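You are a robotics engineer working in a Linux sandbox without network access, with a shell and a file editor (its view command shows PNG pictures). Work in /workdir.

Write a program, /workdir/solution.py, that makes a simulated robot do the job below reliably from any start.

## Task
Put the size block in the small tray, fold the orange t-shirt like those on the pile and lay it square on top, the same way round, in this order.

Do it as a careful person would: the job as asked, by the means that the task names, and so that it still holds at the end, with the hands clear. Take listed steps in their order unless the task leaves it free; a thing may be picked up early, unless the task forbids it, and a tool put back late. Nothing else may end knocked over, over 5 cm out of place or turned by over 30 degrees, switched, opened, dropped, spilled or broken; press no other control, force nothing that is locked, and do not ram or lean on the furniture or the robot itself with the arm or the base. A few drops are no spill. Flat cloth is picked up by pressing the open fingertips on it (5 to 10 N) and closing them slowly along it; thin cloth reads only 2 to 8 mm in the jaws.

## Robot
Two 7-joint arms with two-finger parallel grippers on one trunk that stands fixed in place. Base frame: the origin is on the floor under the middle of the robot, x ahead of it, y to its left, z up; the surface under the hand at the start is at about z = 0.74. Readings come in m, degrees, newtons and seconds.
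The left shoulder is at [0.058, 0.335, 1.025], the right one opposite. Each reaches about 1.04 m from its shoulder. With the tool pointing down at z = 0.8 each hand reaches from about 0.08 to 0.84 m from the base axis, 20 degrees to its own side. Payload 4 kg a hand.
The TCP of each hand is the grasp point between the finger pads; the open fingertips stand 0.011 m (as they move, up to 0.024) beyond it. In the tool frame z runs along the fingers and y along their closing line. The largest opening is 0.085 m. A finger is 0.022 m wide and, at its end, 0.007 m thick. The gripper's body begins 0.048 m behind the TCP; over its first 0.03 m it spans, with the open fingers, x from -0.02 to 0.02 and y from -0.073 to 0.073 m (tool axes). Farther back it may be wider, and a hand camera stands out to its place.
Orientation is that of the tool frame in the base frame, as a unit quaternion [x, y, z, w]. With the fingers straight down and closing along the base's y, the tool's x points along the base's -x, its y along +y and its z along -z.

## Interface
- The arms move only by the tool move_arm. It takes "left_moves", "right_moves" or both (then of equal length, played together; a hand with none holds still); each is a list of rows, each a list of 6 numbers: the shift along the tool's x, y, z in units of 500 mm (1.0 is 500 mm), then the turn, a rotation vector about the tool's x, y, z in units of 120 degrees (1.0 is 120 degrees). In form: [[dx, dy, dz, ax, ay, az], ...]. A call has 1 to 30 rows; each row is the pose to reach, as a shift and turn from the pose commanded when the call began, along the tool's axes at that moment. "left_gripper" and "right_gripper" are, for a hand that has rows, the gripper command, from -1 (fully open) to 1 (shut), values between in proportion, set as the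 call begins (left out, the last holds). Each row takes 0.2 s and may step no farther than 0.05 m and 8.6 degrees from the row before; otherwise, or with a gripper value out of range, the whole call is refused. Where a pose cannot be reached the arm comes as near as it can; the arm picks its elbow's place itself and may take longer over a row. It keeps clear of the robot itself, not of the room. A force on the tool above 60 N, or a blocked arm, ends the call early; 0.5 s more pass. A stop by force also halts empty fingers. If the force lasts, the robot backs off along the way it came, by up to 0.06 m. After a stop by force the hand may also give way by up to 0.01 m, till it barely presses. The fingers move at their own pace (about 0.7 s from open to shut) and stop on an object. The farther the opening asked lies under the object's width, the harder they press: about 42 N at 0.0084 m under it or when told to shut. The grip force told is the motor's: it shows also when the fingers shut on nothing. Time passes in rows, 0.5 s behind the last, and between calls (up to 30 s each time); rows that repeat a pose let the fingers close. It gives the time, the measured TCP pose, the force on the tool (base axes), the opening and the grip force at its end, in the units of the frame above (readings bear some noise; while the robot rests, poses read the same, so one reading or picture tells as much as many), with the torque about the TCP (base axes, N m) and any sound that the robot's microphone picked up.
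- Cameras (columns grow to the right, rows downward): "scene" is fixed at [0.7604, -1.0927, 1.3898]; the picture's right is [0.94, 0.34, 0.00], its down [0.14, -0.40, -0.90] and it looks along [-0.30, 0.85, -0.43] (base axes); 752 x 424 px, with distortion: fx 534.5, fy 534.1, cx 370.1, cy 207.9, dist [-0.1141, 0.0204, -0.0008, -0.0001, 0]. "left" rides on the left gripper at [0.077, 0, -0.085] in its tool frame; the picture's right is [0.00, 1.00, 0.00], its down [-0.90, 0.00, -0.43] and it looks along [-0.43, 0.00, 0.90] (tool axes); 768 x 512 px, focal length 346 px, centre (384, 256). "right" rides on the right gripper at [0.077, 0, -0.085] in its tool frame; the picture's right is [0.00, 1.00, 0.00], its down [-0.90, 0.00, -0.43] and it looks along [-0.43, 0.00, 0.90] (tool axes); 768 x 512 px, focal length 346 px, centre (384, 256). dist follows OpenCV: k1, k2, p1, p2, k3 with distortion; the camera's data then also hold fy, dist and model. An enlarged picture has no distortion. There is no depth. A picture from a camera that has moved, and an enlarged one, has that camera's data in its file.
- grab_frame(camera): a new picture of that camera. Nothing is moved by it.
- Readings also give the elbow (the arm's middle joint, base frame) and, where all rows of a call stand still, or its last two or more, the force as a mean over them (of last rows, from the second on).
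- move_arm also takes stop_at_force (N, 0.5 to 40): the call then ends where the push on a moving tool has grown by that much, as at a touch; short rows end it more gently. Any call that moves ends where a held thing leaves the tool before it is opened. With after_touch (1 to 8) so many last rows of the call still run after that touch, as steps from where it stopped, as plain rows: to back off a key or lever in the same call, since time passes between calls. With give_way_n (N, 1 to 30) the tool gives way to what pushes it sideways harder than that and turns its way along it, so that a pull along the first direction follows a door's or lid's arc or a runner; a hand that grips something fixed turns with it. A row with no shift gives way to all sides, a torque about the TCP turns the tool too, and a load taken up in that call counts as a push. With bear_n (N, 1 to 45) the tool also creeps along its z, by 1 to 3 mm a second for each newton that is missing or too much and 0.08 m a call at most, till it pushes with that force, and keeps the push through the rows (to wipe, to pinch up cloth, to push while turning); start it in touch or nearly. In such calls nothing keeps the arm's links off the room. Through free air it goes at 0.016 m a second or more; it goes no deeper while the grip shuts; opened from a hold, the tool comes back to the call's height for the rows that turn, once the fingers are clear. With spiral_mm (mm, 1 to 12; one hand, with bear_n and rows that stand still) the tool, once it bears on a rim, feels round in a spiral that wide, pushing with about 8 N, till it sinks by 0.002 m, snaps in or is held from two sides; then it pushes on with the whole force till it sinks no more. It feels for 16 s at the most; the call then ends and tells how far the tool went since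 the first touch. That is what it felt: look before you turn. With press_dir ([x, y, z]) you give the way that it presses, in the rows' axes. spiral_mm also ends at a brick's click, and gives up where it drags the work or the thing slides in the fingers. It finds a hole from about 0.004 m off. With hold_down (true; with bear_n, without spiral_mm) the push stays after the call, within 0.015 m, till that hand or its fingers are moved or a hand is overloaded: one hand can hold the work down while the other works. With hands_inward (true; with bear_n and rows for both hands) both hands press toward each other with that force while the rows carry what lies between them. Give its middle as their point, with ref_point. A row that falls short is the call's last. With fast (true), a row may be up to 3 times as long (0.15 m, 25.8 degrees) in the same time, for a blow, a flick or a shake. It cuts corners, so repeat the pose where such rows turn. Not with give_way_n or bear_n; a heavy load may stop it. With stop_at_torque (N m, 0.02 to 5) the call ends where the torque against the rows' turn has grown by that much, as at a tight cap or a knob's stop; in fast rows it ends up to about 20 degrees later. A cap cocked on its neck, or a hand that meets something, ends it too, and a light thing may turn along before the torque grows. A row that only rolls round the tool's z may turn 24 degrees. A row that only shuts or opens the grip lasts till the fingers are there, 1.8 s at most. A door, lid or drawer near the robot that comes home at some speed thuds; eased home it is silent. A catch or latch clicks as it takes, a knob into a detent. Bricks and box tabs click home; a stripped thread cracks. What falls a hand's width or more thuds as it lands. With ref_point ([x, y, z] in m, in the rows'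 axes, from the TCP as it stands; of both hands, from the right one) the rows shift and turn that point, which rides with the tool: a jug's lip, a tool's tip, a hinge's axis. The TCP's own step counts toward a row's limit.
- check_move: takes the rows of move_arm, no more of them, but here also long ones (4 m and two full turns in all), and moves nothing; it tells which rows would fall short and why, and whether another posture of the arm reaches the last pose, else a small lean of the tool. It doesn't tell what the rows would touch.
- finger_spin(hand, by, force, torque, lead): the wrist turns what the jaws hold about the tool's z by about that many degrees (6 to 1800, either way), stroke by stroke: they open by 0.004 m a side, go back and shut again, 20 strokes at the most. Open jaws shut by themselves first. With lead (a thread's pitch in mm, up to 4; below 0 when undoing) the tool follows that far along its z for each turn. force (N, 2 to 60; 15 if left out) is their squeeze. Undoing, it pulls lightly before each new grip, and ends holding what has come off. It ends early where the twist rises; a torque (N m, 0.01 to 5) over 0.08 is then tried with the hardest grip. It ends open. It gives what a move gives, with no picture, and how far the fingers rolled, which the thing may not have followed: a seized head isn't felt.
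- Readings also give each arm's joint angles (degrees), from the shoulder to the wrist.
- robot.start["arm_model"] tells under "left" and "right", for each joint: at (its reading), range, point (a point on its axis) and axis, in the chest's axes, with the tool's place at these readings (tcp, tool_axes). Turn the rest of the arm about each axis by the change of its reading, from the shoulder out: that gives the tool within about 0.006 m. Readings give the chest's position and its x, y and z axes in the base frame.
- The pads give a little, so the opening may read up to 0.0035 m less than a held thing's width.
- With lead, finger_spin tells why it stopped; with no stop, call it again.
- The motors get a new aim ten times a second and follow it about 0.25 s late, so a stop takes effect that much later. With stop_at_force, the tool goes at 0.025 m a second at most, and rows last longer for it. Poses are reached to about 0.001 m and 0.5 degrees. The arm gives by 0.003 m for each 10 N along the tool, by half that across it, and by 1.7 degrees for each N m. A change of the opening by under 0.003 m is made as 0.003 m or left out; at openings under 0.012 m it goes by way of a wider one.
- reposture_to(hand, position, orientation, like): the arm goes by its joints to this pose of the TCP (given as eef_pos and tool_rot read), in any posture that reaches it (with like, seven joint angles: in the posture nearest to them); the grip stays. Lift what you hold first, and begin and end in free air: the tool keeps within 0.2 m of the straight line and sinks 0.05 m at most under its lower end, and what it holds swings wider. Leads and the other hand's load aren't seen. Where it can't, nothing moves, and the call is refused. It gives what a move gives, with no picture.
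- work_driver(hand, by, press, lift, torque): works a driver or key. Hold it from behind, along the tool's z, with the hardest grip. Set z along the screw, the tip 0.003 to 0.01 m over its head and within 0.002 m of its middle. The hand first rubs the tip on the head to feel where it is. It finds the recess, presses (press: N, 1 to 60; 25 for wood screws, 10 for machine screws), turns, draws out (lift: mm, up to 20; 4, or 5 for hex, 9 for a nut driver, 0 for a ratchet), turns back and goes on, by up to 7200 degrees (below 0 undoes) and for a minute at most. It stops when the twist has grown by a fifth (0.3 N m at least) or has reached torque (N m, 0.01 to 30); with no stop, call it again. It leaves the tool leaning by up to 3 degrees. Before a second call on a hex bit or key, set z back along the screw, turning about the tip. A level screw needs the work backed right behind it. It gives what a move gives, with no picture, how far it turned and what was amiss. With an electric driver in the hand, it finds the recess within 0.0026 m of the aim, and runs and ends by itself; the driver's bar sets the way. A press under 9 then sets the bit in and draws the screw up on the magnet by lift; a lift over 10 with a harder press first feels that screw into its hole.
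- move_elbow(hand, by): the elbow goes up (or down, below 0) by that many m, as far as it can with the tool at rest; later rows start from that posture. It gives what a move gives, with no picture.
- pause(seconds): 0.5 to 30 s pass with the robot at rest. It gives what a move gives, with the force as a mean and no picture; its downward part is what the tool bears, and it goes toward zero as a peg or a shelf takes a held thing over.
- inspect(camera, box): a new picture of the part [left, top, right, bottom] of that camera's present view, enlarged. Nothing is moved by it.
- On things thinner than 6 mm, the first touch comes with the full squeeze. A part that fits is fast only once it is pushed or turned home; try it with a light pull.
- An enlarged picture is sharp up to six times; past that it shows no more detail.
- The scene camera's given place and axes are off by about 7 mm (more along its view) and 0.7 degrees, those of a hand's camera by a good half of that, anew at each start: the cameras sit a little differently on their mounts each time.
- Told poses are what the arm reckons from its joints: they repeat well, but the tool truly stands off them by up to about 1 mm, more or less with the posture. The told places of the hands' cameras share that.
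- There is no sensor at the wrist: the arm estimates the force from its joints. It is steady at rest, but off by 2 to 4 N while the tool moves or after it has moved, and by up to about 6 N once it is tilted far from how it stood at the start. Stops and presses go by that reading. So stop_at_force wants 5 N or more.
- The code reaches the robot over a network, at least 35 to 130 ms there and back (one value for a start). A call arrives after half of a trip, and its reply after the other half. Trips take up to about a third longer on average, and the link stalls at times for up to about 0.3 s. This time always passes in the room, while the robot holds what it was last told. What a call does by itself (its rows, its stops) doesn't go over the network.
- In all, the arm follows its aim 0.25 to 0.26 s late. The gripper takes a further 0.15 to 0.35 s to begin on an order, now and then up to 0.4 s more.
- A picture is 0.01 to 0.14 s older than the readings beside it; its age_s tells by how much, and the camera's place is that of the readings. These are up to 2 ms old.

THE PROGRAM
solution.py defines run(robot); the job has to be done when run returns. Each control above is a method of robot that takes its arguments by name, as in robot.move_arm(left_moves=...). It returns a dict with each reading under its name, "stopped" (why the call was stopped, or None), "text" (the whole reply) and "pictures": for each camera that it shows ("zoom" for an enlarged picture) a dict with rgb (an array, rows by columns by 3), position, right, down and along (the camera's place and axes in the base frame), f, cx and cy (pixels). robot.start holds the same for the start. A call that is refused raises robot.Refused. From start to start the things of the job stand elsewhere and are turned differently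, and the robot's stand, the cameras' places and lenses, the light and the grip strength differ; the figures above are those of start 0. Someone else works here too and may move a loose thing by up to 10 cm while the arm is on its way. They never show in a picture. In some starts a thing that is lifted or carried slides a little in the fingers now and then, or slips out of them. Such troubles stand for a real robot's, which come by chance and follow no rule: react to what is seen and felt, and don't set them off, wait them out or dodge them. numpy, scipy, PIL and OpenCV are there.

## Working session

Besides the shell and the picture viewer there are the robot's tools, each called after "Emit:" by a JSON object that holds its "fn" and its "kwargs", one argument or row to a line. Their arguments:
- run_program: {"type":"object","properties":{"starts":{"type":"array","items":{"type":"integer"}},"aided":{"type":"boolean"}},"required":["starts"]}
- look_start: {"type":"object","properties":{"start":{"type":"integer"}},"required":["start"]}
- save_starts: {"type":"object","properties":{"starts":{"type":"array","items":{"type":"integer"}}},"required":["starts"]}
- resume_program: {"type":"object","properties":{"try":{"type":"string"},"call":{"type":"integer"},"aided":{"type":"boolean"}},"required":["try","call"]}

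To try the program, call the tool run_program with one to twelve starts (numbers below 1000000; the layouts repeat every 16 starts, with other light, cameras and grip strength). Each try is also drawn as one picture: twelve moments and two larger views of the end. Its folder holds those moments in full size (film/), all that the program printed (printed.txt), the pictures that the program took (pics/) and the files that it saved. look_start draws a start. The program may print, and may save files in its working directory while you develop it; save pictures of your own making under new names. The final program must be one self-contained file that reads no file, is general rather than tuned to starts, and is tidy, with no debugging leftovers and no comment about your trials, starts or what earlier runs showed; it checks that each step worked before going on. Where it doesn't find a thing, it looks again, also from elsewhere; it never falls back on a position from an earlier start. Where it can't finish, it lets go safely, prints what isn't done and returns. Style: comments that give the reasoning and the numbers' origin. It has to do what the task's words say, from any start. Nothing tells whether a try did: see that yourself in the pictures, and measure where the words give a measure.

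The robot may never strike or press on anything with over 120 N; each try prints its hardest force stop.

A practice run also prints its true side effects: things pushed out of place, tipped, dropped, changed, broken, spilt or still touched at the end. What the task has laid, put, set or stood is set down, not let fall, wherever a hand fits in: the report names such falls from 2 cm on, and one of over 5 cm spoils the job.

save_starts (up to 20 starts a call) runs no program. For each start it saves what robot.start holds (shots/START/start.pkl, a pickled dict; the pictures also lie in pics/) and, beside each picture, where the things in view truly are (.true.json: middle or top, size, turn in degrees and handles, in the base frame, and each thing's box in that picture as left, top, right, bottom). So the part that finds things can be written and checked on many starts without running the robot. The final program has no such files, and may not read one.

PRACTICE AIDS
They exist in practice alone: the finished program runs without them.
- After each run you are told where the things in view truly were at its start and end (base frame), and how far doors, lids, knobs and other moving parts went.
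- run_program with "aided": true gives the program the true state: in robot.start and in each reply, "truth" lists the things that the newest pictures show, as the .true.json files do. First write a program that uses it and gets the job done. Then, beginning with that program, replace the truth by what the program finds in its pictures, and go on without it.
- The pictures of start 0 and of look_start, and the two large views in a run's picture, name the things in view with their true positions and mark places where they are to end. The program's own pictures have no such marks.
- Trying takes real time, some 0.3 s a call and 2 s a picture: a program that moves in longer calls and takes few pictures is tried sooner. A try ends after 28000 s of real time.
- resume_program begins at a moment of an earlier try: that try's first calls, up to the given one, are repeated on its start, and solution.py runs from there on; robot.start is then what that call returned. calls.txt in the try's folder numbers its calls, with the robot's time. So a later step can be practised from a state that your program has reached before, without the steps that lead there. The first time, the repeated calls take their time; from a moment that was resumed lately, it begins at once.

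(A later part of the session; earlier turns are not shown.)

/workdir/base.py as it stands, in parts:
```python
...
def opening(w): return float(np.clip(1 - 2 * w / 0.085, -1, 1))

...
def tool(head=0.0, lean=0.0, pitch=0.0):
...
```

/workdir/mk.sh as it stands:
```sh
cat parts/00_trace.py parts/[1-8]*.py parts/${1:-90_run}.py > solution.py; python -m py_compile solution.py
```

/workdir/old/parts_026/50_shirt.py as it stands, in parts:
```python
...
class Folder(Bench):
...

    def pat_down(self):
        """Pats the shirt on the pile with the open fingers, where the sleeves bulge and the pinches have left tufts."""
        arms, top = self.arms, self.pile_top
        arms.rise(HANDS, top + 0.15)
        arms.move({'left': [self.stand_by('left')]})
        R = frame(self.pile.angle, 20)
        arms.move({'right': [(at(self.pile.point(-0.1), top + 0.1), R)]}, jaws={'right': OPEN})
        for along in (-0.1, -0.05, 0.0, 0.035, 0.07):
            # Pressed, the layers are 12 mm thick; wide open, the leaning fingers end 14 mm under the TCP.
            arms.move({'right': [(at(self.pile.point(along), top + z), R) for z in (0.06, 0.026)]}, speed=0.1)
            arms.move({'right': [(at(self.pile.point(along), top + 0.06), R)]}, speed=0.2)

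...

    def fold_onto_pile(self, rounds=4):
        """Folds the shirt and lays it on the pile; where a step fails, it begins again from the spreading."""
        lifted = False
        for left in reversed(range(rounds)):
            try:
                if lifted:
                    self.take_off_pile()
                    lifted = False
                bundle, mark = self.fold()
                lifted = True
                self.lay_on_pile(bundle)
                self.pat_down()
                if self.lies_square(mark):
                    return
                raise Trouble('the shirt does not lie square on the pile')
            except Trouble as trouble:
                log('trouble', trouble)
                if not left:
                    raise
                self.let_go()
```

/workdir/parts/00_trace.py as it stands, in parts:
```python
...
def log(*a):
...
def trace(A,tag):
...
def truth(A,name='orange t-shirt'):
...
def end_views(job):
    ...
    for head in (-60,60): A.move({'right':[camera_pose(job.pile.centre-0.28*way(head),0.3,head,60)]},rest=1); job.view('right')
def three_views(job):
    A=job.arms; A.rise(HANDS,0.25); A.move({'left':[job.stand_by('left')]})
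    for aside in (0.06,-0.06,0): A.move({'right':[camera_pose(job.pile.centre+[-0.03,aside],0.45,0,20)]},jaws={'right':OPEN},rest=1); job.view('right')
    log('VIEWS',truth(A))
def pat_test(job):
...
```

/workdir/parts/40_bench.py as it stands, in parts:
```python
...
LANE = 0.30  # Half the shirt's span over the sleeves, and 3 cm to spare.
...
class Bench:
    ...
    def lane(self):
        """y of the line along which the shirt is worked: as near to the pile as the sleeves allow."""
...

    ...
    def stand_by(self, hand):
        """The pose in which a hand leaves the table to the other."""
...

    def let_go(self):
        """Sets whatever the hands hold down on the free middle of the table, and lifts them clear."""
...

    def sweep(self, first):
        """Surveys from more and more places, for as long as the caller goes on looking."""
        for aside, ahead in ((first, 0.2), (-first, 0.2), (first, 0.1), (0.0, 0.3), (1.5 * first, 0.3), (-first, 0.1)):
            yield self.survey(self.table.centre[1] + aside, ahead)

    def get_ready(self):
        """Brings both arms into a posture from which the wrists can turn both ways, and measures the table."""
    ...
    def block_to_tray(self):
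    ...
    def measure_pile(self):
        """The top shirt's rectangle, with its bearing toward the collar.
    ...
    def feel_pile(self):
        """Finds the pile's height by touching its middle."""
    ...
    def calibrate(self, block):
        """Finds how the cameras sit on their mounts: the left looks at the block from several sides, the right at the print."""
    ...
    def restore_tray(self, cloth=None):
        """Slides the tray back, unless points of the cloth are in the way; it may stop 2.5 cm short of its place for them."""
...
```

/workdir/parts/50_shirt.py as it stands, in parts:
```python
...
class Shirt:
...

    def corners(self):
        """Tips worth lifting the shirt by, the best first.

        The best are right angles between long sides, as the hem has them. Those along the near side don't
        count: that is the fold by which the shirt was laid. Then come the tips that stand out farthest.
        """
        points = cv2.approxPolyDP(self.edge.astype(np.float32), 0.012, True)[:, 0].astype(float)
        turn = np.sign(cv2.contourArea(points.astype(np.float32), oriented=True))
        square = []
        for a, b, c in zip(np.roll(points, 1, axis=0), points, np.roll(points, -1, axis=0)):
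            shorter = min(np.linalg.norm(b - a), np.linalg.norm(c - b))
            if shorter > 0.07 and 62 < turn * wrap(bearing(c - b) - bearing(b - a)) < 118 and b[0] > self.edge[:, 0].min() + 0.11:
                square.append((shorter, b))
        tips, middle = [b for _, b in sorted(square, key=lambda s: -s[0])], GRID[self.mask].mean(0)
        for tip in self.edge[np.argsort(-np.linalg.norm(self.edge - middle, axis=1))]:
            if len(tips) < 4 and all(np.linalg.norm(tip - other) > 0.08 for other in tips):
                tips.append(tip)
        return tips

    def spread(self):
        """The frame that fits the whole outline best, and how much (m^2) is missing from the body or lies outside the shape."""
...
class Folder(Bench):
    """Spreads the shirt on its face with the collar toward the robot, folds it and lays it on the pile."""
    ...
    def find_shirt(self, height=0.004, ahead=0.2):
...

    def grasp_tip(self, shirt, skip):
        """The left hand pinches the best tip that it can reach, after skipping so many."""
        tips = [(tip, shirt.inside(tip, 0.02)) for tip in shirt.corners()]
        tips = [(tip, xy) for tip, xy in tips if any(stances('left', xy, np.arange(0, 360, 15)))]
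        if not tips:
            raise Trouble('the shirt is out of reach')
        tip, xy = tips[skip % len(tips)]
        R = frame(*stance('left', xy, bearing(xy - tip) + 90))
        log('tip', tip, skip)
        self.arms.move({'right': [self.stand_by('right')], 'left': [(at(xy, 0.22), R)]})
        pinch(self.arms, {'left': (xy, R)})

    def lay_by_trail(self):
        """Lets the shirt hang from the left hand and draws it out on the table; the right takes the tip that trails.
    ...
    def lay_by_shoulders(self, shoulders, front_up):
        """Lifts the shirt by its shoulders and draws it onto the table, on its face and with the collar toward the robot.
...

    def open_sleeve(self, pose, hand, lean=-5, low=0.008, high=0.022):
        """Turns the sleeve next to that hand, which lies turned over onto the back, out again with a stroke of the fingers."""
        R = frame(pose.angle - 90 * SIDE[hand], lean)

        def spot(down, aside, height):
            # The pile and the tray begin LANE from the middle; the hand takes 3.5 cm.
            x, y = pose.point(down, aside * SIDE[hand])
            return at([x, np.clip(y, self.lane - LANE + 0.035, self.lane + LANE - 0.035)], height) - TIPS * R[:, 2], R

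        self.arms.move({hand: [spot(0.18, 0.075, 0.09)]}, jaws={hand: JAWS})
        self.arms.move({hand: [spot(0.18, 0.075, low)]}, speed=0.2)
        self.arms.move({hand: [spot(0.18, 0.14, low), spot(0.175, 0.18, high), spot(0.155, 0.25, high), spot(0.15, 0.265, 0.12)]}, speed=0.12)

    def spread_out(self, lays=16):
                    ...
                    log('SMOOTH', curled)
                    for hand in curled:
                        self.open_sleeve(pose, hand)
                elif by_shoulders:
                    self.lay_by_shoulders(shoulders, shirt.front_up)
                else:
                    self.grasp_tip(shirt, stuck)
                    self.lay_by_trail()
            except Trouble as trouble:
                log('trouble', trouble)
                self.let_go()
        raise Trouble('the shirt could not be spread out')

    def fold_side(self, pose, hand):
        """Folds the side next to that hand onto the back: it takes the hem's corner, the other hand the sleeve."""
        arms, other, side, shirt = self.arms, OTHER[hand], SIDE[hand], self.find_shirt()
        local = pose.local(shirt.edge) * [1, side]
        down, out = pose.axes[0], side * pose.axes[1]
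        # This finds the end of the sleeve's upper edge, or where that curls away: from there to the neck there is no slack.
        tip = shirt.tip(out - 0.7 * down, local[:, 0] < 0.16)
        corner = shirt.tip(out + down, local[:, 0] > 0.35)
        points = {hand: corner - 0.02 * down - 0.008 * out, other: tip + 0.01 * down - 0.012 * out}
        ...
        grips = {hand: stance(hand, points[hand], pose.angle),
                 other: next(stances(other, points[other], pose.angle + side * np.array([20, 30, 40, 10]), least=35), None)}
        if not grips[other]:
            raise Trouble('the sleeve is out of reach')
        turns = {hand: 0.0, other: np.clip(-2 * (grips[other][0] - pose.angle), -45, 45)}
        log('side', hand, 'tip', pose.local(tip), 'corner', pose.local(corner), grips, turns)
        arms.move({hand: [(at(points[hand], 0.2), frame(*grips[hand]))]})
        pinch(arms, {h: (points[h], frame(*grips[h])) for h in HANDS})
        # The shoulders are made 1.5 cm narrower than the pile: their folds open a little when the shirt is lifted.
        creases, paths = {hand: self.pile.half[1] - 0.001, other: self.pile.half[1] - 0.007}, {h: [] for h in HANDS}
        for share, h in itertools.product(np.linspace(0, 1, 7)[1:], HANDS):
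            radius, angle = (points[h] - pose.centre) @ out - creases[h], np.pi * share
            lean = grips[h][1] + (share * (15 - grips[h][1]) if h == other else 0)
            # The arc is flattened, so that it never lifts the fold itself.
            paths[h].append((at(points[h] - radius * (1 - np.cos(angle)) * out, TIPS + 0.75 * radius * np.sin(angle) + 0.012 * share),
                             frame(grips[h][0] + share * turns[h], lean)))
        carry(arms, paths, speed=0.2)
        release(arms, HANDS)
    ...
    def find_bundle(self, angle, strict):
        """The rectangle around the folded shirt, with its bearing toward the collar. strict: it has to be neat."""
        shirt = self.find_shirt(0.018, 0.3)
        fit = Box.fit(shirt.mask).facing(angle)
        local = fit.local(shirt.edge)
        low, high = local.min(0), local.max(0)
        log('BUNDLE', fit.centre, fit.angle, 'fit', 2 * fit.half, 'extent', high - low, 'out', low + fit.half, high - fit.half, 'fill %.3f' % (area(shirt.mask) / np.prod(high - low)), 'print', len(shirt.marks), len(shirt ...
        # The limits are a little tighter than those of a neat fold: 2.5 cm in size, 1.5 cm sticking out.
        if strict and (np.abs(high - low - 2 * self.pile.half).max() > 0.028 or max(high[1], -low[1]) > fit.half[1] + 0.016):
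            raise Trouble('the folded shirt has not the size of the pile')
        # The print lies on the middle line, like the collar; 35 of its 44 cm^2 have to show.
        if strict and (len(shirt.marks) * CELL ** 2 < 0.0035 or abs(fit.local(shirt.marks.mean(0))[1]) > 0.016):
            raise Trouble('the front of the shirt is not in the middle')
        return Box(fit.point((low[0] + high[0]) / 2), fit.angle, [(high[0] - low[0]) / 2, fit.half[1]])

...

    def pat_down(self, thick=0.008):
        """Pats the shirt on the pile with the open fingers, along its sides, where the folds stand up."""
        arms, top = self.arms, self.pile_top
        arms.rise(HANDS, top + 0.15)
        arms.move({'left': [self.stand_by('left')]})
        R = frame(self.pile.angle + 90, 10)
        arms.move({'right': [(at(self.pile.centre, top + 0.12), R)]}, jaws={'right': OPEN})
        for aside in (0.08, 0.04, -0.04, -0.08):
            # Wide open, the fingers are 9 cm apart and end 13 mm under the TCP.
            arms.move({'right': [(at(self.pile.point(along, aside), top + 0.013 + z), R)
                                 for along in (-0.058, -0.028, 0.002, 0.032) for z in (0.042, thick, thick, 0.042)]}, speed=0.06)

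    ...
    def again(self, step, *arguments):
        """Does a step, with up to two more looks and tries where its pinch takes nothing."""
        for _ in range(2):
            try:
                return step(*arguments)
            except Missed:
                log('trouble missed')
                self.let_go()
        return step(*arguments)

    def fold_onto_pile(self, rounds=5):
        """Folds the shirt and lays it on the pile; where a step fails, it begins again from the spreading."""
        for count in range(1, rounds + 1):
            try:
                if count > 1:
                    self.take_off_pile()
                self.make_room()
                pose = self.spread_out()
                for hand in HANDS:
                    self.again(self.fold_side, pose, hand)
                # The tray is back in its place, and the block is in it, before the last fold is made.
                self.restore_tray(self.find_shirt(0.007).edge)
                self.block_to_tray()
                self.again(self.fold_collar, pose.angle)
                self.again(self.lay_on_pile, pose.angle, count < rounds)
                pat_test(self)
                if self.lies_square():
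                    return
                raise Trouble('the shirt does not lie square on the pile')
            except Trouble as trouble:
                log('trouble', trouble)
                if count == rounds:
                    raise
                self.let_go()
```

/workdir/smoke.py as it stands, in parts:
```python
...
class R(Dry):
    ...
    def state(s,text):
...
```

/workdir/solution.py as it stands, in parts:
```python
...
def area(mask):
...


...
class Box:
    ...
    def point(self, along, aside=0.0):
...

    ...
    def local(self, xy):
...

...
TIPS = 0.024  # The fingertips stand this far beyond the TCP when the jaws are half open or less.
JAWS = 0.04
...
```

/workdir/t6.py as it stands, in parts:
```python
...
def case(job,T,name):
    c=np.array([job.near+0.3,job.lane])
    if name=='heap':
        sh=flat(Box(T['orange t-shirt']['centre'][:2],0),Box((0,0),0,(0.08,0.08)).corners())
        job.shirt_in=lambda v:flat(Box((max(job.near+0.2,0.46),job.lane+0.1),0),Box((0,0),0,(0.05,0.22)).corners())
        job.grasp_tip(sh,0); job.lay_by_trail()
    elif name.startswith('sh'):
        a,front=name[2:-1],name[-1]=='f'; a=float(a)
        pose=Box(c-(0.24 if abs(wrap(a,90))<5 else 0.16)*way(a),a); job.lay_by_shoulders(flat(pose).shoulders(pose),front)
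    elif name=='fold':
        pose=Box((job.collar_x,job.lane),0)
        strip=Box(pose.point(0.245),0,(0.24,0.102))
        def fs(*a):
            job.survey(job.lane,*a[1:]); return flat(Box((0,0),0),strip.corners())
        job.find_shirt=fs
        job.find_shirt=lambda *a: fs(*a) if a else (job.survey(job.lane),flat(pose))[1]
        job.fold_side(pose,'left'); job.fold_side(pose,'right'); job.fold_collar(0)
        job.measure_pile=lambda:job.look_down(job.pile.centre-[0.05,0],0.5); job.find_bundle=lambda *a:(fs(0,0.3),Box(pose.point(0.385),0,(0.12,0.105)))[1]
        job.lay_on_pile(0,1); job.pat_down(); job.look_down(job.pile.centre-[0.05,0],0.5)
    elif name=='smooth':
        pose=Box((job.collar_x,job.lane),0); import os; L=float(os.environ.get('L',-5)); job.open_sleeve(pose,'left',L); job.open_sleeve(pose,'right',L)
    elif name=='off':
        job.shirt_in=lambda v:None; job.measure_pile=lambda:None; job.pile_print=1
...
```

```bash
cd /workdir && cat > parts/10_motion.py <<'E'
"""Puts the size block in the tray, then folds the orange t-shirt and lays it on the pile.

All places are measured in the pictures of the hands' cameras. The steps, each checked before the next:

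1. The block is set in the tray. Where the tray stands in the shirt's way, it is slid aside and later back.
2. The shirt is lifted and drawn over the table, first by two tips and then by its shoulders, until it
   lies flat on its face with the collar toward the robot.
3. Both sides are folded onto the back, to the pile's width, and the shoulders are carried over to the hem.
4. The folded shirt is lifted by its fold, laid on the pile with the collar on the pile's, and patted flat.

Lengths are in m and angles in degrees; heights count from the table, bearings from the base's x toward its y.
"""
import contextlib
import itertools

import cv2
import numpy as np
from scipy import ndimage, optimize
from scipy.spatial.transform import Rotation


# ---------------------------------------------------------------- the arms

HANDS = ('left', 'right')
SIDE = {'left': 1.0, 'right': -1.0}
OTHER = {'left': 'right', 'right': 'left'}
UP = np.array([0.0, 0.0, 1.0])
# From the robot's description: the table's z, the widest opening, the shoulders, the camera in the tool's frame.
TABLE = 0.74
OPEN = 0.085
SHOULDER = {h: np.array([0.058, 0.335 * SIDE[h], 1.025]) for h in HANDS}
CAMERA = np.array([0.077, 0.0, -0.085])
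# From the arm's model: shoulder to elbow, elbow to wrist, wrist to TCP; and the span from shoulder to wrist
# that the elbow's range allows, with some 2 cm to spare.
UPPER_ARM, FOREARM, WRIST = 0.421, 0.3145, 0.3095
REACH = (0.262, 0.71)
# Joint angles with the elbow up and out and the last joint far from its ends, and the heads that the left
# hand can turn to from there. The right hand's are mirrored.
POSTURE = [-24, 26, -96, 75, 46, 97, -61]
HEADS = (-150, 100)


class Trouble(Exception):
    """A step that did not work or cannot be done."""


def unit(v):
    return np.asarray(v, float) / max(np.linalg.norm(v), 1e-9)


def way(angle):
    return np.array([np.cos(np.radians(angle)), np.sin(np.radians(angle))])


def bearing(v):
    return float(np.degrees(np.arctan2(v[1], v[0])))


def wrap(angle, period=360.0):
    return (angle + period / 2) % period - period / 2


def at(xy, height):
    return np.array([xy[0], xy[1], TABLE + height])


def frame(head=0.0, lean=0.0):
    """A hand that points down, with its camera toward the bearing `head` and its fingertips tipped that way by `lean`."""
    return Rotation.from_euler('ZY', [head, -lean], degrees=True).as_matrix() @ np.diag([1.0, -1.0, -1.0])


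def strain(hand, p, R):
    """Above 0 where the wrist would be too far from the shoulder, too near to it, or bent too sharply."""
    arm = p - WRIST * R[:, 2] - SHOULDER[hand]
    span = np.linalg.norm(arm)
    along = arm / span
    lift = unit(UP - along[2] * along)
    sag = np.arccos(np.clip((span ** 2 + FOREARM ** 2 - UPPER_ARM ** 2) / (2 * span * FOREARM), -1, 1))
    forearm = along * np.cos(sag) - lift * np.sin(sag)
    bend = np.arccos(np.clip(forearm @ R[:, 2], -1, 1))
    return max(span - REACH[1], REACH[0] - span, 0.3 * (bend - np.radians(100)))


def eased(hand, p, R):
    """R, tipped away from the shoulder or toward it as far as the arm needs to get to p."""
    if strain(hand, p, R) <= 0:
        return R
    ray = unit(p - SHOULDER[hand])
    turn = unit(np.cross(R[:, 2], ray))
    cramped = np.linalg.norm(p - WRIST * R[:, 2] - SHOULDER[hand]) < REACH[0]
    turn *= -0.7 if cramped else np.arccos(np.clip(R[:, 2] @ ray, -1, 1))
    low, high = 0.0, 0.9
    for _ in range(9):
        mid = (low + high) / 2
        strained = strain(hand, p, Rotation.from_rotvec(turn * mid).as_matrix() @ R) > 0
        low, high = (mid, high) if strained else (low, mid)
    return Rotation.from_rotvec(turn * high).as_matrix() @ R


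def apart(A, B):
    """The angle between two orientations."""
    return np.degrees(np.arccos(np.clip((np.sum(A * B) - 1) / 2, -1, 1)))


def between(a, b, share):
    """The pose that lies that share of the way from a to b."""
    turn = Rotation.from_matrix(a[1].T @ b[1]).as_rotvec()
    return a[0] + share * (b[0] - a[0]), a[1] @ Rotation.from_rotvec(share * turn).as_matrix()


def rolled(R, axis, angle):
    """R, turned about a level axis."""
    return Rotation.from_rotvec(np.radians(angle) * np.r_[axis, 0.0]).as_matrix() @ R


def gripper(opening):
    """The command for that opening."""
    return float(np.clip(1 - 2 * opening / OPEN, -1, 1))


class Arms:
    """Moves the hands through poses (position, rotation matrix) in the base frame, and keeps the newest readings."""

    def __init__(self, robot):
        self.robot = robot
        self.state = dict(robot.start)

    def call(self, control, **arguments):
        try:
            self.state.update(getattr(self.robot, control)(**arguments))
        except self.robot.Refused as refusal:
            raise Trouble('the robot refused a call: %s' % refusal) from refusal

    def pos(self, hand):
        return np.array(self.state[hand + '_eef_pos'], float)

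    def rot(self, hand):
        return Rotation.from_quat(self.state[hand + '_tool_rot']).as_matrix()

    def width(self, hand):
        return self.state[hand + '_width']

    def holds(self, hand):
        """The grip force shows on nothing too, so the jaws also have to stand apart."""
        return self.width(hand) > 0.0007 and self.state[hand + '_gripper_force'] > 5

    def swing_out(self, hand):
        """Keeps the elbow swung outward by 30 to 80 degrees about the line from shoulder to wrist.

        Left to itself it wanders inward; the upper arm then circles the vertical and winds joint 1 to its end.
        """
        along = unit(self.pos(hand) - WRIST * self.rot(hand)[:, 2] - SHOULDER[hand])
        top = unit(UP - along[2] * along)
        elbow = self.state[hand + '_elbow'] - SHOULDER[hand]
        up, out = elbow @ top, SIDE[hand] * elbow @ np.cross(top, along)
        swing = np.degrees(np.arctan2(out, up))
        height = self.pos(hand)[2] - TABLE
        if (swing < 3 or self.state[hand + '_joint angles'][1] < 0) and height > 0.3:
            self.repose(hand, self.pos(hand), self.rot(hand))
        # Just above the table it may stay lower: raising it would bring the forearm into line with the tool.
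        elif swing > 0 and not 30 < swing < (80 if height > 0.13 else 95) and height > 0.09:
            by = (np.hypot(up, out) * np.cos(np.radians(50)) - up) * top[2]
            with contextlib.suppress(Trouble):
                self.call('move_elbow', hand=hand, by=float(np.sign(by) * max(abs(by), 0.02)))
            trace(self, 'elbow %.3f' % by)

    def play(self, rows, jaws, **options):
        """One call of move_arm, whose rows count in 0.5 m and 120 degrees. Tells whether it ran to its end."""
        for hand, poses in rows.items():
            p0, R0 = self.pos(hand), self.rot(hand)
            options[hand + '_moves'] = [
                np.r_[R0.T @ (p - p0) / 0.5, Rotation.from_matrix(R0.T @ R).as_rotvec(degrees=True) / 120].tolist()
                for p, R in poses]
            if jaws and hand in jaws:
                options[hand + '_gripper'] = gripper(jaws[hand])
        self.call('move_arm', **options)
        trace(self, 'move %d rows' % len(poses))
        return not self.state['stopped'] and 'short by' not in self.state['text']

    def refine(self, paths):
        """The paths, from where the hands are, in equally many steps of at most 6 mm and 1.5 degrees."""
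        now = {h: (self.pos(h), self.rot(h)) for h in paths}
        fine = {h: [now[h]] for h in paths}
        for stop in zip(*paths.values()):
            goal = {h: (p, now[h][1] if R is None else R) for h, (p, R) in zip(paths, stop)}
            steps = 1 + int(max(max(np.linalg.norm(goal[h][0] - now[h][0]) / 0.006, apart(goal[h][1], now[h][1]) / 1.5)
                                for h in paths))
            share = np.arange(1, steps + 1)[:, None] / steps
            for h in paths:
                turn = Rotation.from_matrix(now[h][1].T @ goal[h][1]).as_rotvec()
                poses = zip(now[h][0] + share * (goal[h][0] - now[h][0]),
                            now[h][1] @ Rotation.from_rotvec(share * turn).as_matrix())
                fine[h] += [(p, eased(h, p, R)) for p, R in poses]
            now = goal
        return fine

    def move(self, paths, speed=0.5, jaws=None, rest=0, soft=False, **options):
        """Takes the hands along their paths, in step. Tells whether they got to the end.

        paths: {hand: [(p, R or None to keep it), ...]}; speed: in m/s; jaws: {hand: opening};
        rest: rows of standing still at the end; soft: start and end slowly, so that a load doesn't swing.
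        """
        for hand in paths:
            if not self.holds(hand):
                self.swing_out(hand)
        fine = self.refine(paths)
        # A row takes 0.2 s. It may go 0.05 m and 8.6 degrees, and three times as far when fast.
        fast = speed > 0.22
        step, swing = 0.2 * speed, 20.0 if fast else 6.5
        cost = np.cumsum(np.max([[0.0] + [max(np.linalg.norm(b[0] - a[0]) / step, apart(a[1], b[1]) / swing)
                                          for a, b in zip(f, f[1:])] for f in fine.values()], axis=0))
        count = max(1, int(np.ceil(cost[-1] * (1.5 if soft else 1))))
        share = np.arange(1, count + 1) / count
        if soft:
            share = share - 0.5 * np.sin(2 * np.pi * share) / (2 * np.pi)
        index = np.arange(len(cost))
        picks = np.interp(np.r_[share, np.ones(rest)] * cost[-1], cost + 1e-9 * index, index)
        rows = {h: [between(f[int(k)], f[min(int(k) + 1, len(f) - 1)], k % 1) for k in picks] for h, f in fine.items()}
        if fast:
            options['fast'] = True
        return all(self.play({h: rows[h][first:first + 30] for h in paths}, jaws, **options)
                   for first in range(0, len(picks), 30))

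    def hold(self, hands, rows=1, jaws=None, **options):
        """Keeps the hands where they are, for the fingers to move or to press."""
        for hand in hands:
            options[hand + '_moves'] = [[0.0] * 6] * rows
            if jaws is not None:
                options[hand + '_gripper'] = gripper(jaws)
        self.call('move_arm', **options)
        trace(self, 'hold %s' % jaws)

    def rise(self, hands, height=0.16):
        """Lifts those of the hands that are low straight up, over everything on the table."""
        low = [h for h in hands if self.pos(h)[2] < TABLE + height - 0.03]
        if low:
            self.move({h: [(at(self.pos(h), height), None)] for h in low})

    def repose(self, hand, p, R):
        """Goes to a pose in the posture nearest to POSTURE, if the arm can."""
        like = POSTURE[:6] + [POSTURE[6] - SIDE[hand] * wrap(bearing(R[:, 1]) + 90)]
        with contextlib.suppress(Trouble):
            self.call('reposture_to', hand=hand, position=p.tolist(),
                      orientation=Rotation.from_matrix(R).as_quat().tolist(), like=like)
        trace(self, 'repose')
E
grep -n "across(\|(None," parts/[2-9]*.py; python - <<'E'
p='parts/50_shirt.py'; s=open(p).read()
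a=s.index('    def open_sleeve'); b=s.index('    def fold_side')
s=s[:a]+'''    def open_sleeve(self, pose, hand):
        """Strokes the sleeve next to that hand outward. Left turned over on the back, it would be a lump on the crease."""
        # The fingertips lead, and so get under the sleeve; upright fingers would drag the shirt along.
        R = frame(pose.angle - 90 * SIDE[hand], -22)

        def spot(down, aside, height):
            # The pile and the tray begin LANE from the middle; the hand takes 3.5 cm.
            x, y = pose.point(down, aside * SIDE[hand])
            y = np.clip(y, self.lane - LANE + 0.035, self.lane + LANE - 0.035)
            return at([x, y], height) - TIPS * R[:, 2], R

        self.arms.move({hand: [spot(0.18, 0.075, 0.09)]}, jaws={hand: JAWS})
        # The fingers' lowest corners pass 7 mm above the table: over the body's two layers, but not over a third.
        self.arms.move({hand: [spot(0.18, 0.075, 0.011)]}, speed=0.2)
        self.arms.move({hand: [spot(0.18, 0.14, 0.011), spot(0.175, 0.18, 0.02), spot(0.155, 0.25, 0.02),
                               spot(0.15, 0.265, 0.12)]}, speed=0.12)

    def spread_out(self, looks=15):
        """Works the shirt until it lies flat on its face in the lane. Returns its frame."""
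        size, stuck, by_shoulders, strokes = 0.0, 0, 0, 0
        for left in reversed(range(looks)):
            shirt = self.find_shirt()
            pose, amiss = shirt.spread()
            wing, misfit, side = shirt.wing()
            # While the shirt comes down the same size, another tip is tried each time.
            stuck, size = (stuck + 1) * (abs(area(shirt.mask) - size) < 0.004), area(shirt.mask)
            log('SHIRT area %.3f front %d wing %.4f amiss %.4f' % (size, len(shirt.marks), misfit, amiss), 'pose', pose.centre, round(pose.angle, 1), 'span', pose.local(shirt.edge)[:, 1].max().round(3), pose.local(shirt.edge)[:, 1].min().round(3), 'truth', truth(self.arms) and truth(self.arms)['own_corners'])
            placed = abs(pose.angle) < 12 and np.abs(pose.centre - [self.collar_x, self.lane]).max() < 0.055
            # 20 cm^2 is a corner of 6 cm turned over.
            flat = placed and amiss < 0.002 and not shirt.front_up
            turned = [h for h in HANDS if flat and shirt.sleeve_turned(pose, SIDE[h])]
            # A stroke may spoil the lie, so none is made without the looks left to mend that.
            if flat and (not turned or strokes == 2 or left < 4):
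                return pose
            strokes = strokes + 1 if flat else 0
            # A sleeve that lies free fits within 4 mm, and other outlines are off by more.
            shoulders = shirt.shoulders(pose) if amiss < 0.012 else shirt.shoulders(wing, [side]) if misfit < 0.004 else None
            # A fold that is pinched with the shoulder stays in, however often the shirt is laid that way.
            by_shoulders = by_shoulders + (1 if placed else 0.5) if shoulders and not flat and by_shoulders < 2.5 else 0
            try:
                if flat:
                    log('SMOOTH', turned)
                    for hand in turned:
                        self.open_sleeve(pose, hand)
                elif by_shoulders:
                    self.lay_by_shoulders(shoulders, shirt.front_up)
                else:
                    self.grasp_tip(shirt, stuck)
                    self.lay_by_trail()
            except Trouble as trouble:
                self.recover(trouble)
        raise Trouble('the shirt could not be spread out')

'''+s[b:]
s=s.replace('''    def corners(self):
        """Tips worth''','''    def sleeve_turned(self, pose, side):
        """Whether that sleeve lies turned over: 10 cm down from the collar, a flat one reaches out to 22 cm."""
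        down, aside = pose.local(self.edge).T
        return (side * aside[np.abs(down - 0.1) < 0.01]).max(initial=0) < 0.195

    def corners(self):
        """Tips worth''')
s=s.replace("other: self.pile.half[1] - 0.007}","other: self.pile.half[1] - 0.003}").replace("# The shoulders are made 1.5 cm narrower than the pile: their folds open a little when the shirt is lifted.","# The shoulders are made a little narrower: their folds open by some mm when the shirt is lifted.")
s=s.replace("def pat_down(self, thick=0.008):","def pat_down(self):")
s=s.replace('''            # Wide open, the fingers are 9 cm apart and end 13 mm under the TCP.
''','''            # Wide open, the fingers are 9 cm apart and end 13 mm under the TCP. They press the twelve layers to 12 mm.
''').replace("for z in (0.042, thick, thick, 0.042)","for z in (0.042, 0.012, 0.012, 0.042)")
s=s.replace("                pat_test(self)\n","                log('LAID', truth(self.arms))\n                self.pat_down()\n")
s=s.replace('''            except Missed:
                log('trouble missed')
                self.let_go()''','''            except Missed as trouble:
                self.recover(trouble)''')
s=s.replace('''                log('trouble', trouble)
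                if count == rounds:
                    raise
                self.let_go()''','''                if count == rounds:
                    raise
                self.recover(trouble)''')
s=s.replace("def fold_onto_pile(self, rounds=5)","def fold_onto_pile(self, rounds=4)")
s=s.replace("# The limits are a little tighter than those of a neat fold: 2.5 cm in size, 1.5 cm sticking out.","# A neat fold may be off by 2.5 cm in size and stick out by 1.5 cm; the outline's extremes read a little more.")
open(p,'w').write(s)
p='parts/40_bench.py'; s=open(p).read()
s=s.replace('''            except Trouble as trouble:
                log('trouble', trouble)
                self.let_go()''','''            except Trouble as trouble:
                self.recover(trouble)''')
s=s.replace('''    def sweep(self, first):''','''    def recover(self, trouble):
        """Tells what went wrong, and frees the hands for another try."""
        log('trouble', trouble)
        print('Trying again: %s.' % trouble)
        self.let_go()

    def sweep(self, first):''')
open(p,'w').write(s)
E
cat > parts/90_run.py <<'E'


def run(robot):
    np.set_printoptions(precision=3, suppress=True, linewidth=300)
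    job = Folder(robot)
    undone = ['the block is not in the tray', 'the shirt is not folded neatly onto the pile']
    try:
        job.get_ready()
        block = job.block_to_tray()
        undone.pop(0)
        # The pile is measured anew once its height and the cameras' mounts are known.
        job.measure_pile()
        job.feel_pile()
        job.calibrate(block)
        job.measure_pile()
        job.fold_onto_pile()
        undone.pop(0)
    except Trouble as trouble:
        print('Stopped: %s.' % trouble)
    try:
        job.let_go()
        job.restore_tray()
        job.arms.rise(HANDS, 0.3)
    except Trouble as trouble:
        undone.append('the table is not tidied (%s)' % trouble)
    if undone:
        print('Not done: %s.' % '; '.join(undone))
    end_views(job)
E
python - <<'E'
p='/workdir/parts/00_trace.py'; s=open(p).read(); s=s[:s.index('def three_views')]; open(p,'w').write(s)
p='/workdir/t6.py'; s=open(p).read(); s=s.replace(",L); job",",); job").replace("'right',L)","'right')"); open(p,'w').write(s)
E
cat > strip.py <<'E'
"""writes the final solution.py from the parts"""
import glob,re
s=''.join(open(f).read() for f in sorted(glob.glob('parts/[1-9]*.py')))
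s='\n'.join(l for l in s.split('\n') if not re.match(r'\s*(log|trace|snap|end_views|np\.set_printoptions)\(',l))
open('final.py','w').write(s)
E
sh mk.sh && python strip.py && python -m pyflakes final.py; awk 'length>125' final.py | wc -l; timeout 500 python smoke.py 2>&1 | tail -22 | cut -c1-200
```

```text
24
side right tip [ 0.041 -0.102] corner [ 0.495 -0.092] {'right': (np.float64(-3.7849582527709345), 20), 'left': (np.float64(-23.784958252770934), 35)} {'right': 0.0, 'left': np.float64(40.0)}
CREASE right 0.0006814408640838793
tray [0.472 0.219] 27.081920133164594 [0.056 0.046] block [0.472 0.219] 116.94041208937324 [0.025 0.02 ] 0.019999999999999997
STRIP [ 0.523 -0.001] -4.057519043191235 [0.449 0.191] out 0.014533570098049509 0.23784975154853874 {'left': array([-0.211,  0.07 ]), 'right': array([-0.207, -0.07 ])} {'left': 25, 'right': 25}
pile [ 0.591 -0.425] 164.23223656856862 [0.112 0.102] 1057 [ 0.552 -0.408] 0.06600473426569334
BUNDLE [ 0.618 -0.007] -1.94677805003829 fit [0.182 0.19 ] extent [0.188 0.193] out [-0.002 -0.002] [0.004 0.002] fill 0.946 print 1197 [0.107 0.01 ] truth None
trouble the folded shirt has not the size of the pile
Trying again: the folded shirt has not the size of the pile.
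pile [ 0.591 -0.425] 164.23223656856862 [0.112 0.102] 1057 [ 0.552 -0.408] 0.06600473426569334
lane 0.008114780589233705 room now 0.029932518 then 0.025 [0.47 0.38]
SHIRT area 0.162 front 0 wing 0.0060 amiss 0.0012 pose [0.267 0.021] -3.8 span 0.223 -0.223 truth None
side left tip [0.033 0.093] corner [0.479 0.08 ] {'left': (np.float64(-3.7849582527709345), 20), 'right': (np.float64(16.215041747229066), 35)} {'left': 0.0, 'right': np.float64(-40.0)}
CREASE left -0.009322862359426295
side right tip [ 0.041 -0.102] corner [ 0.495 -0.092] {'right': (np.float64(-3.7849582527709345), 20), 'left': (np.float64(-23.784958252770934), 35)} {'right': 0.0, 'left': np.float64(40.0)}
CREASE right 0.0006814408640838793
tray [0.472 0.219] 27.081920133164594 [0.056 0.046] block [0.472 0.219] 116.94041208937324 [0.025 0.02 ] 0.019999999999999997
STRIP [ 0.523 -0.001] -4.057519043191235 [0.449 0.191] out 0.014533570098049509 0.23784975154853874 {'left': array([-0.211,  0.07 ]), 'right': array([-0.207, -0.07 ])} {'left': 25, 'right': 25}
pile [ 0.591 -0.425] 164.23223656856862 [0.112 0.102] 1057 [ 0.552 -0.408] 0.06600473426569334
BUNDLE [ 0.618 -0.007] -1.94677805003829 fit [0.182 0.19 ] extent [0.188 0.193] out [-0.002 -0.002] [0.004 0.002] fill 0.946 print 1197 [0.107 0.01 ] truth None
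LAID None
END 1051 [-0.023  0.001] [-0.006 -0.011] [-0.003  0.006] None
shorts []
python3.13: No module named pyflakes
```

```bash
cd /workdir && (python t6.py 0,3,7,8 smooth,fold & python t6.py 9,12,13,15 smooth,fold & python t6.py 1,2,14 heap,sh135b,off; wait)
```

```text
0 smooth t 13 gap -0.010@6 sw [29, 39]  []
9 smooth t 13 gap -0.011@6 sw [27, 27]  []
1 heap t 43 gap 0.154@0 sw [14, 28]  []
1 sh135b t 20 gap 0.040@6 sw [13, 57]  []
1 off t 21 gap 0.154@0 sw [24, 54]  []
2 heap t 43 gap 0.154@43 sw [5, 23]  []
0 fold t 126 gap 0.045@41 sw [62, 44]  []
3 smooth t 13 gap -0.011@6 sw [20, 35]  []
9 fold t 119 gap 0.045@43 sw [42, 14]  []
2 sh135b t 21 gap -0.001@7 sw [1, 46]  []
2 off t 21 gap 0.154@0 sw [7, 42]  []
12 smooth t 13 gap -0.010@6 sw [38, 41]  []
14 heap t 43 gap 0.154@0 sw [21, 25]  []
3 fold t 123 gap 0.045@45 sw [26, 13]  []
7 smooth t 13 gap -0.010@6 sw [44, 37]  []
14 sh135b t 20 gap 0.094@7 sw [21, 55]  []
14 off t 22 gap 0.154@0 sw [34, 56]  []
12 fold t 123 gap 0.021@8 sw [55, 45]  []
13 smooth t 13 gap -0.010@6 sw [10, 17]  []
7 fold t 118 gap 0.021@23 sw [55, 32]  []
8 smooth t 13 gap -0.011@6 sw [3, 7]  []
13 fold t 114 gap 0.045@41 sw [23, 23]  []
15 smooth t 13 gap -0.010@6 sw [25, 16]  []
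8 fold t 118 gap 0.045@41 sw [39, -6]  []
15 fold t 120 gap 0.045@42 sw [38, 11]  []
```

```bash
cd /workdir && python - <<'E'
p='parts/50_shirt.py'; s=open(p).read()
s=s.replace('''        self.arms.move({hand: [spot(0.18, 0.075, 0.09)]}, jaws={hand: JAWS})
''','''        # The wrist leans across the lane, so the other hand makes way first.
        self.arms.move({OTHER[hand]: [self.stand_by(OTHER[hand])]})
        self.arms.move({hand: [spot(0.18, 0.075, 0.09)]}, jaws={hand: JAWS})
''')
open(p,'w').write(s)
E
sh mk.sh; (python t6.py 0,1,2,3,4 smooth & python t6.py 5,6,7,8,9 smooth & python t6.py 10,11,12,13,14,15 smooth; wait); python t6.py 8 smooth v | cut -c1-170
```

```text
5 smooth t 18 gap 0.141@16 sw [40, 16]  []
0 smooth t 18 gap 0.152@16 sw [40, 34]  []
10 smooth t 19 gap 0.141@16 sw [41, 4]  []
6 smooth t 18 gap 0.154@18 sw [39, 31]  []
1 smooth t 18 gap 0.154@18 sw [43, 37]  []
11 smooth t 18 gap 0.150@16 sw [41, 34]  []
7 smooth t 18 gap 0.140@16 sw [46, 35]  []
2 smooth t 18 gap 0.150@16 sw [32, 23]  []
12 smooth t 18 gap 0.145@16 sw [45, 37]  []
8 smooth t 19 gap 0.141@16 sw [41, 3]  []
3 smooth t 24 gap 0.141@17 sw [35, 23]  []
13 smooth t 18 gap 0.142@16 sw [22, 15]  []
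9 smooth t 24 gap 0.141@17 sw [42, 17]  []
4 smooth t 18 gap 0.151@16 sw [34, 28]  []
14 smooth t 18 gap 0.147@16 sw [45, 37]  []
15 smooth t 18 gap 0.141@16 sw [32, 4]  []
     0.9 w   0 move 2 rows  |l 0.410 0.148 1.212 F0 w4.0 q-34,23,-106,80,43,96,-63 s40 |r 0.410 -0.132 1.212 F0 w4.0 q-29,22,-102,79,43,96,-64 s39
     2.4 w   0 move 5 rows  |l 0.410 0.148 1.212 F0 w4.0 q-34,23,-106,80,43,96,-63 s40 |r 0.380 -0.580 1.200 F0 w4.0 q-84,46,-119,69,52,115,-9 s88
     3.9 w   0 move 5 rows  |l 0.460 0.074 0.852 F0 w4.0 q10,69,-77,81,68,103,3 s69 |r 0.380 -0.580 1.200 F0 w4.0 q-84,46,-119,69,52,115,-9 s88
     4.8 w   0 move 2 rows  |l 0.460 0.074 0.773 F0 w4.0 q11,76,-73,83,74,97,0 s69 |r 0.380 -0.580 1.200 F0 w4.0 q-84,46,-119,69,52,115,-9 s88
     7.7 w   0 move 12 rows  |l 0.430 0.264 0.882 F0 w4.0 q-18,61,-84,107,65,99,5 s66 |r 0.380 -0.580 1.200 F0 w4.0 q-84,46,-119,69,52,115,-9 s88
     9.2 w   0 move 5 rows  |l 0.380 0.580 1.200 F0 w4.0 q-87,43,-114,69,47,111,-5 s79 |r 0.380 -0.580 1.200 F0 w4.0 q-84,46,-119,69,52,115,-9 s88
     9.2 w   0 elbow 0.075  |l 0.380 0.580 1.200 F0 w4.0 q-87,43,-114,69,47,111,-5 s79 |r 0.380 -0.581 1.200 F0 w4.0 q-94,29,-93,69,29,100,11 s50
    12.1 w   1 move 7 rows  |l 0.380 0.580 1.200 F0 w4.0 q-87,43,-114,69,47,111,-5 s79 |r 0.460 -0.058 0.852 F0 w4.0 q16,61,-61,78,57,93,9 s52
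    13.0 w   1 move 2 rows  |l 0.380 0.580 1.200 F0 w4.0 q-87,43,-114,69,47,111,-5 s79 |r 0.460 -0.058 0.773 F0 w4.0 q17,67,-57,81,62,86,6 s52
    15.9 w   1 move 12 rows  |l 0.380 0.580 1.200 F0 w4.0 q-87,43,-114,69,47,111,-5 s79 |r 0.430 -0.248 0.882 F0 w4.0 q-12,48,-67,106,56,84,14 s46
    17.4 w   1 move 5 rows  |l 0.410 0.188 1.112 F0 w4.0 q-41,19,-89,91,26,81,-48 s28 |r 0.410 -0.172 1.112 F0 w4.0 q-2,34,-74,75,42,114,25 s45
    17.4 w   1 elbow -0.040  |l 0.411 0.188 1.113 F0 w4.0 q-37,33,-103,91,41,91,-64 s51 |r 0.410 -0.172 1.112 F0 w4.0 q-2,34,-74,75,42,114,25 s45
    20.1 w   1 move 6 rows  |l 0.410 0.148 1.212 F0 w4.0 q-34,23,-106,80,43,96,-63 s41 |r 0.410 -0.132 1.212 F0 w4.0 q-24,3,-67,79,17,83,-42 s3
8 smooth t 19 gap 0.141@16 sw [41, 3]  []
```

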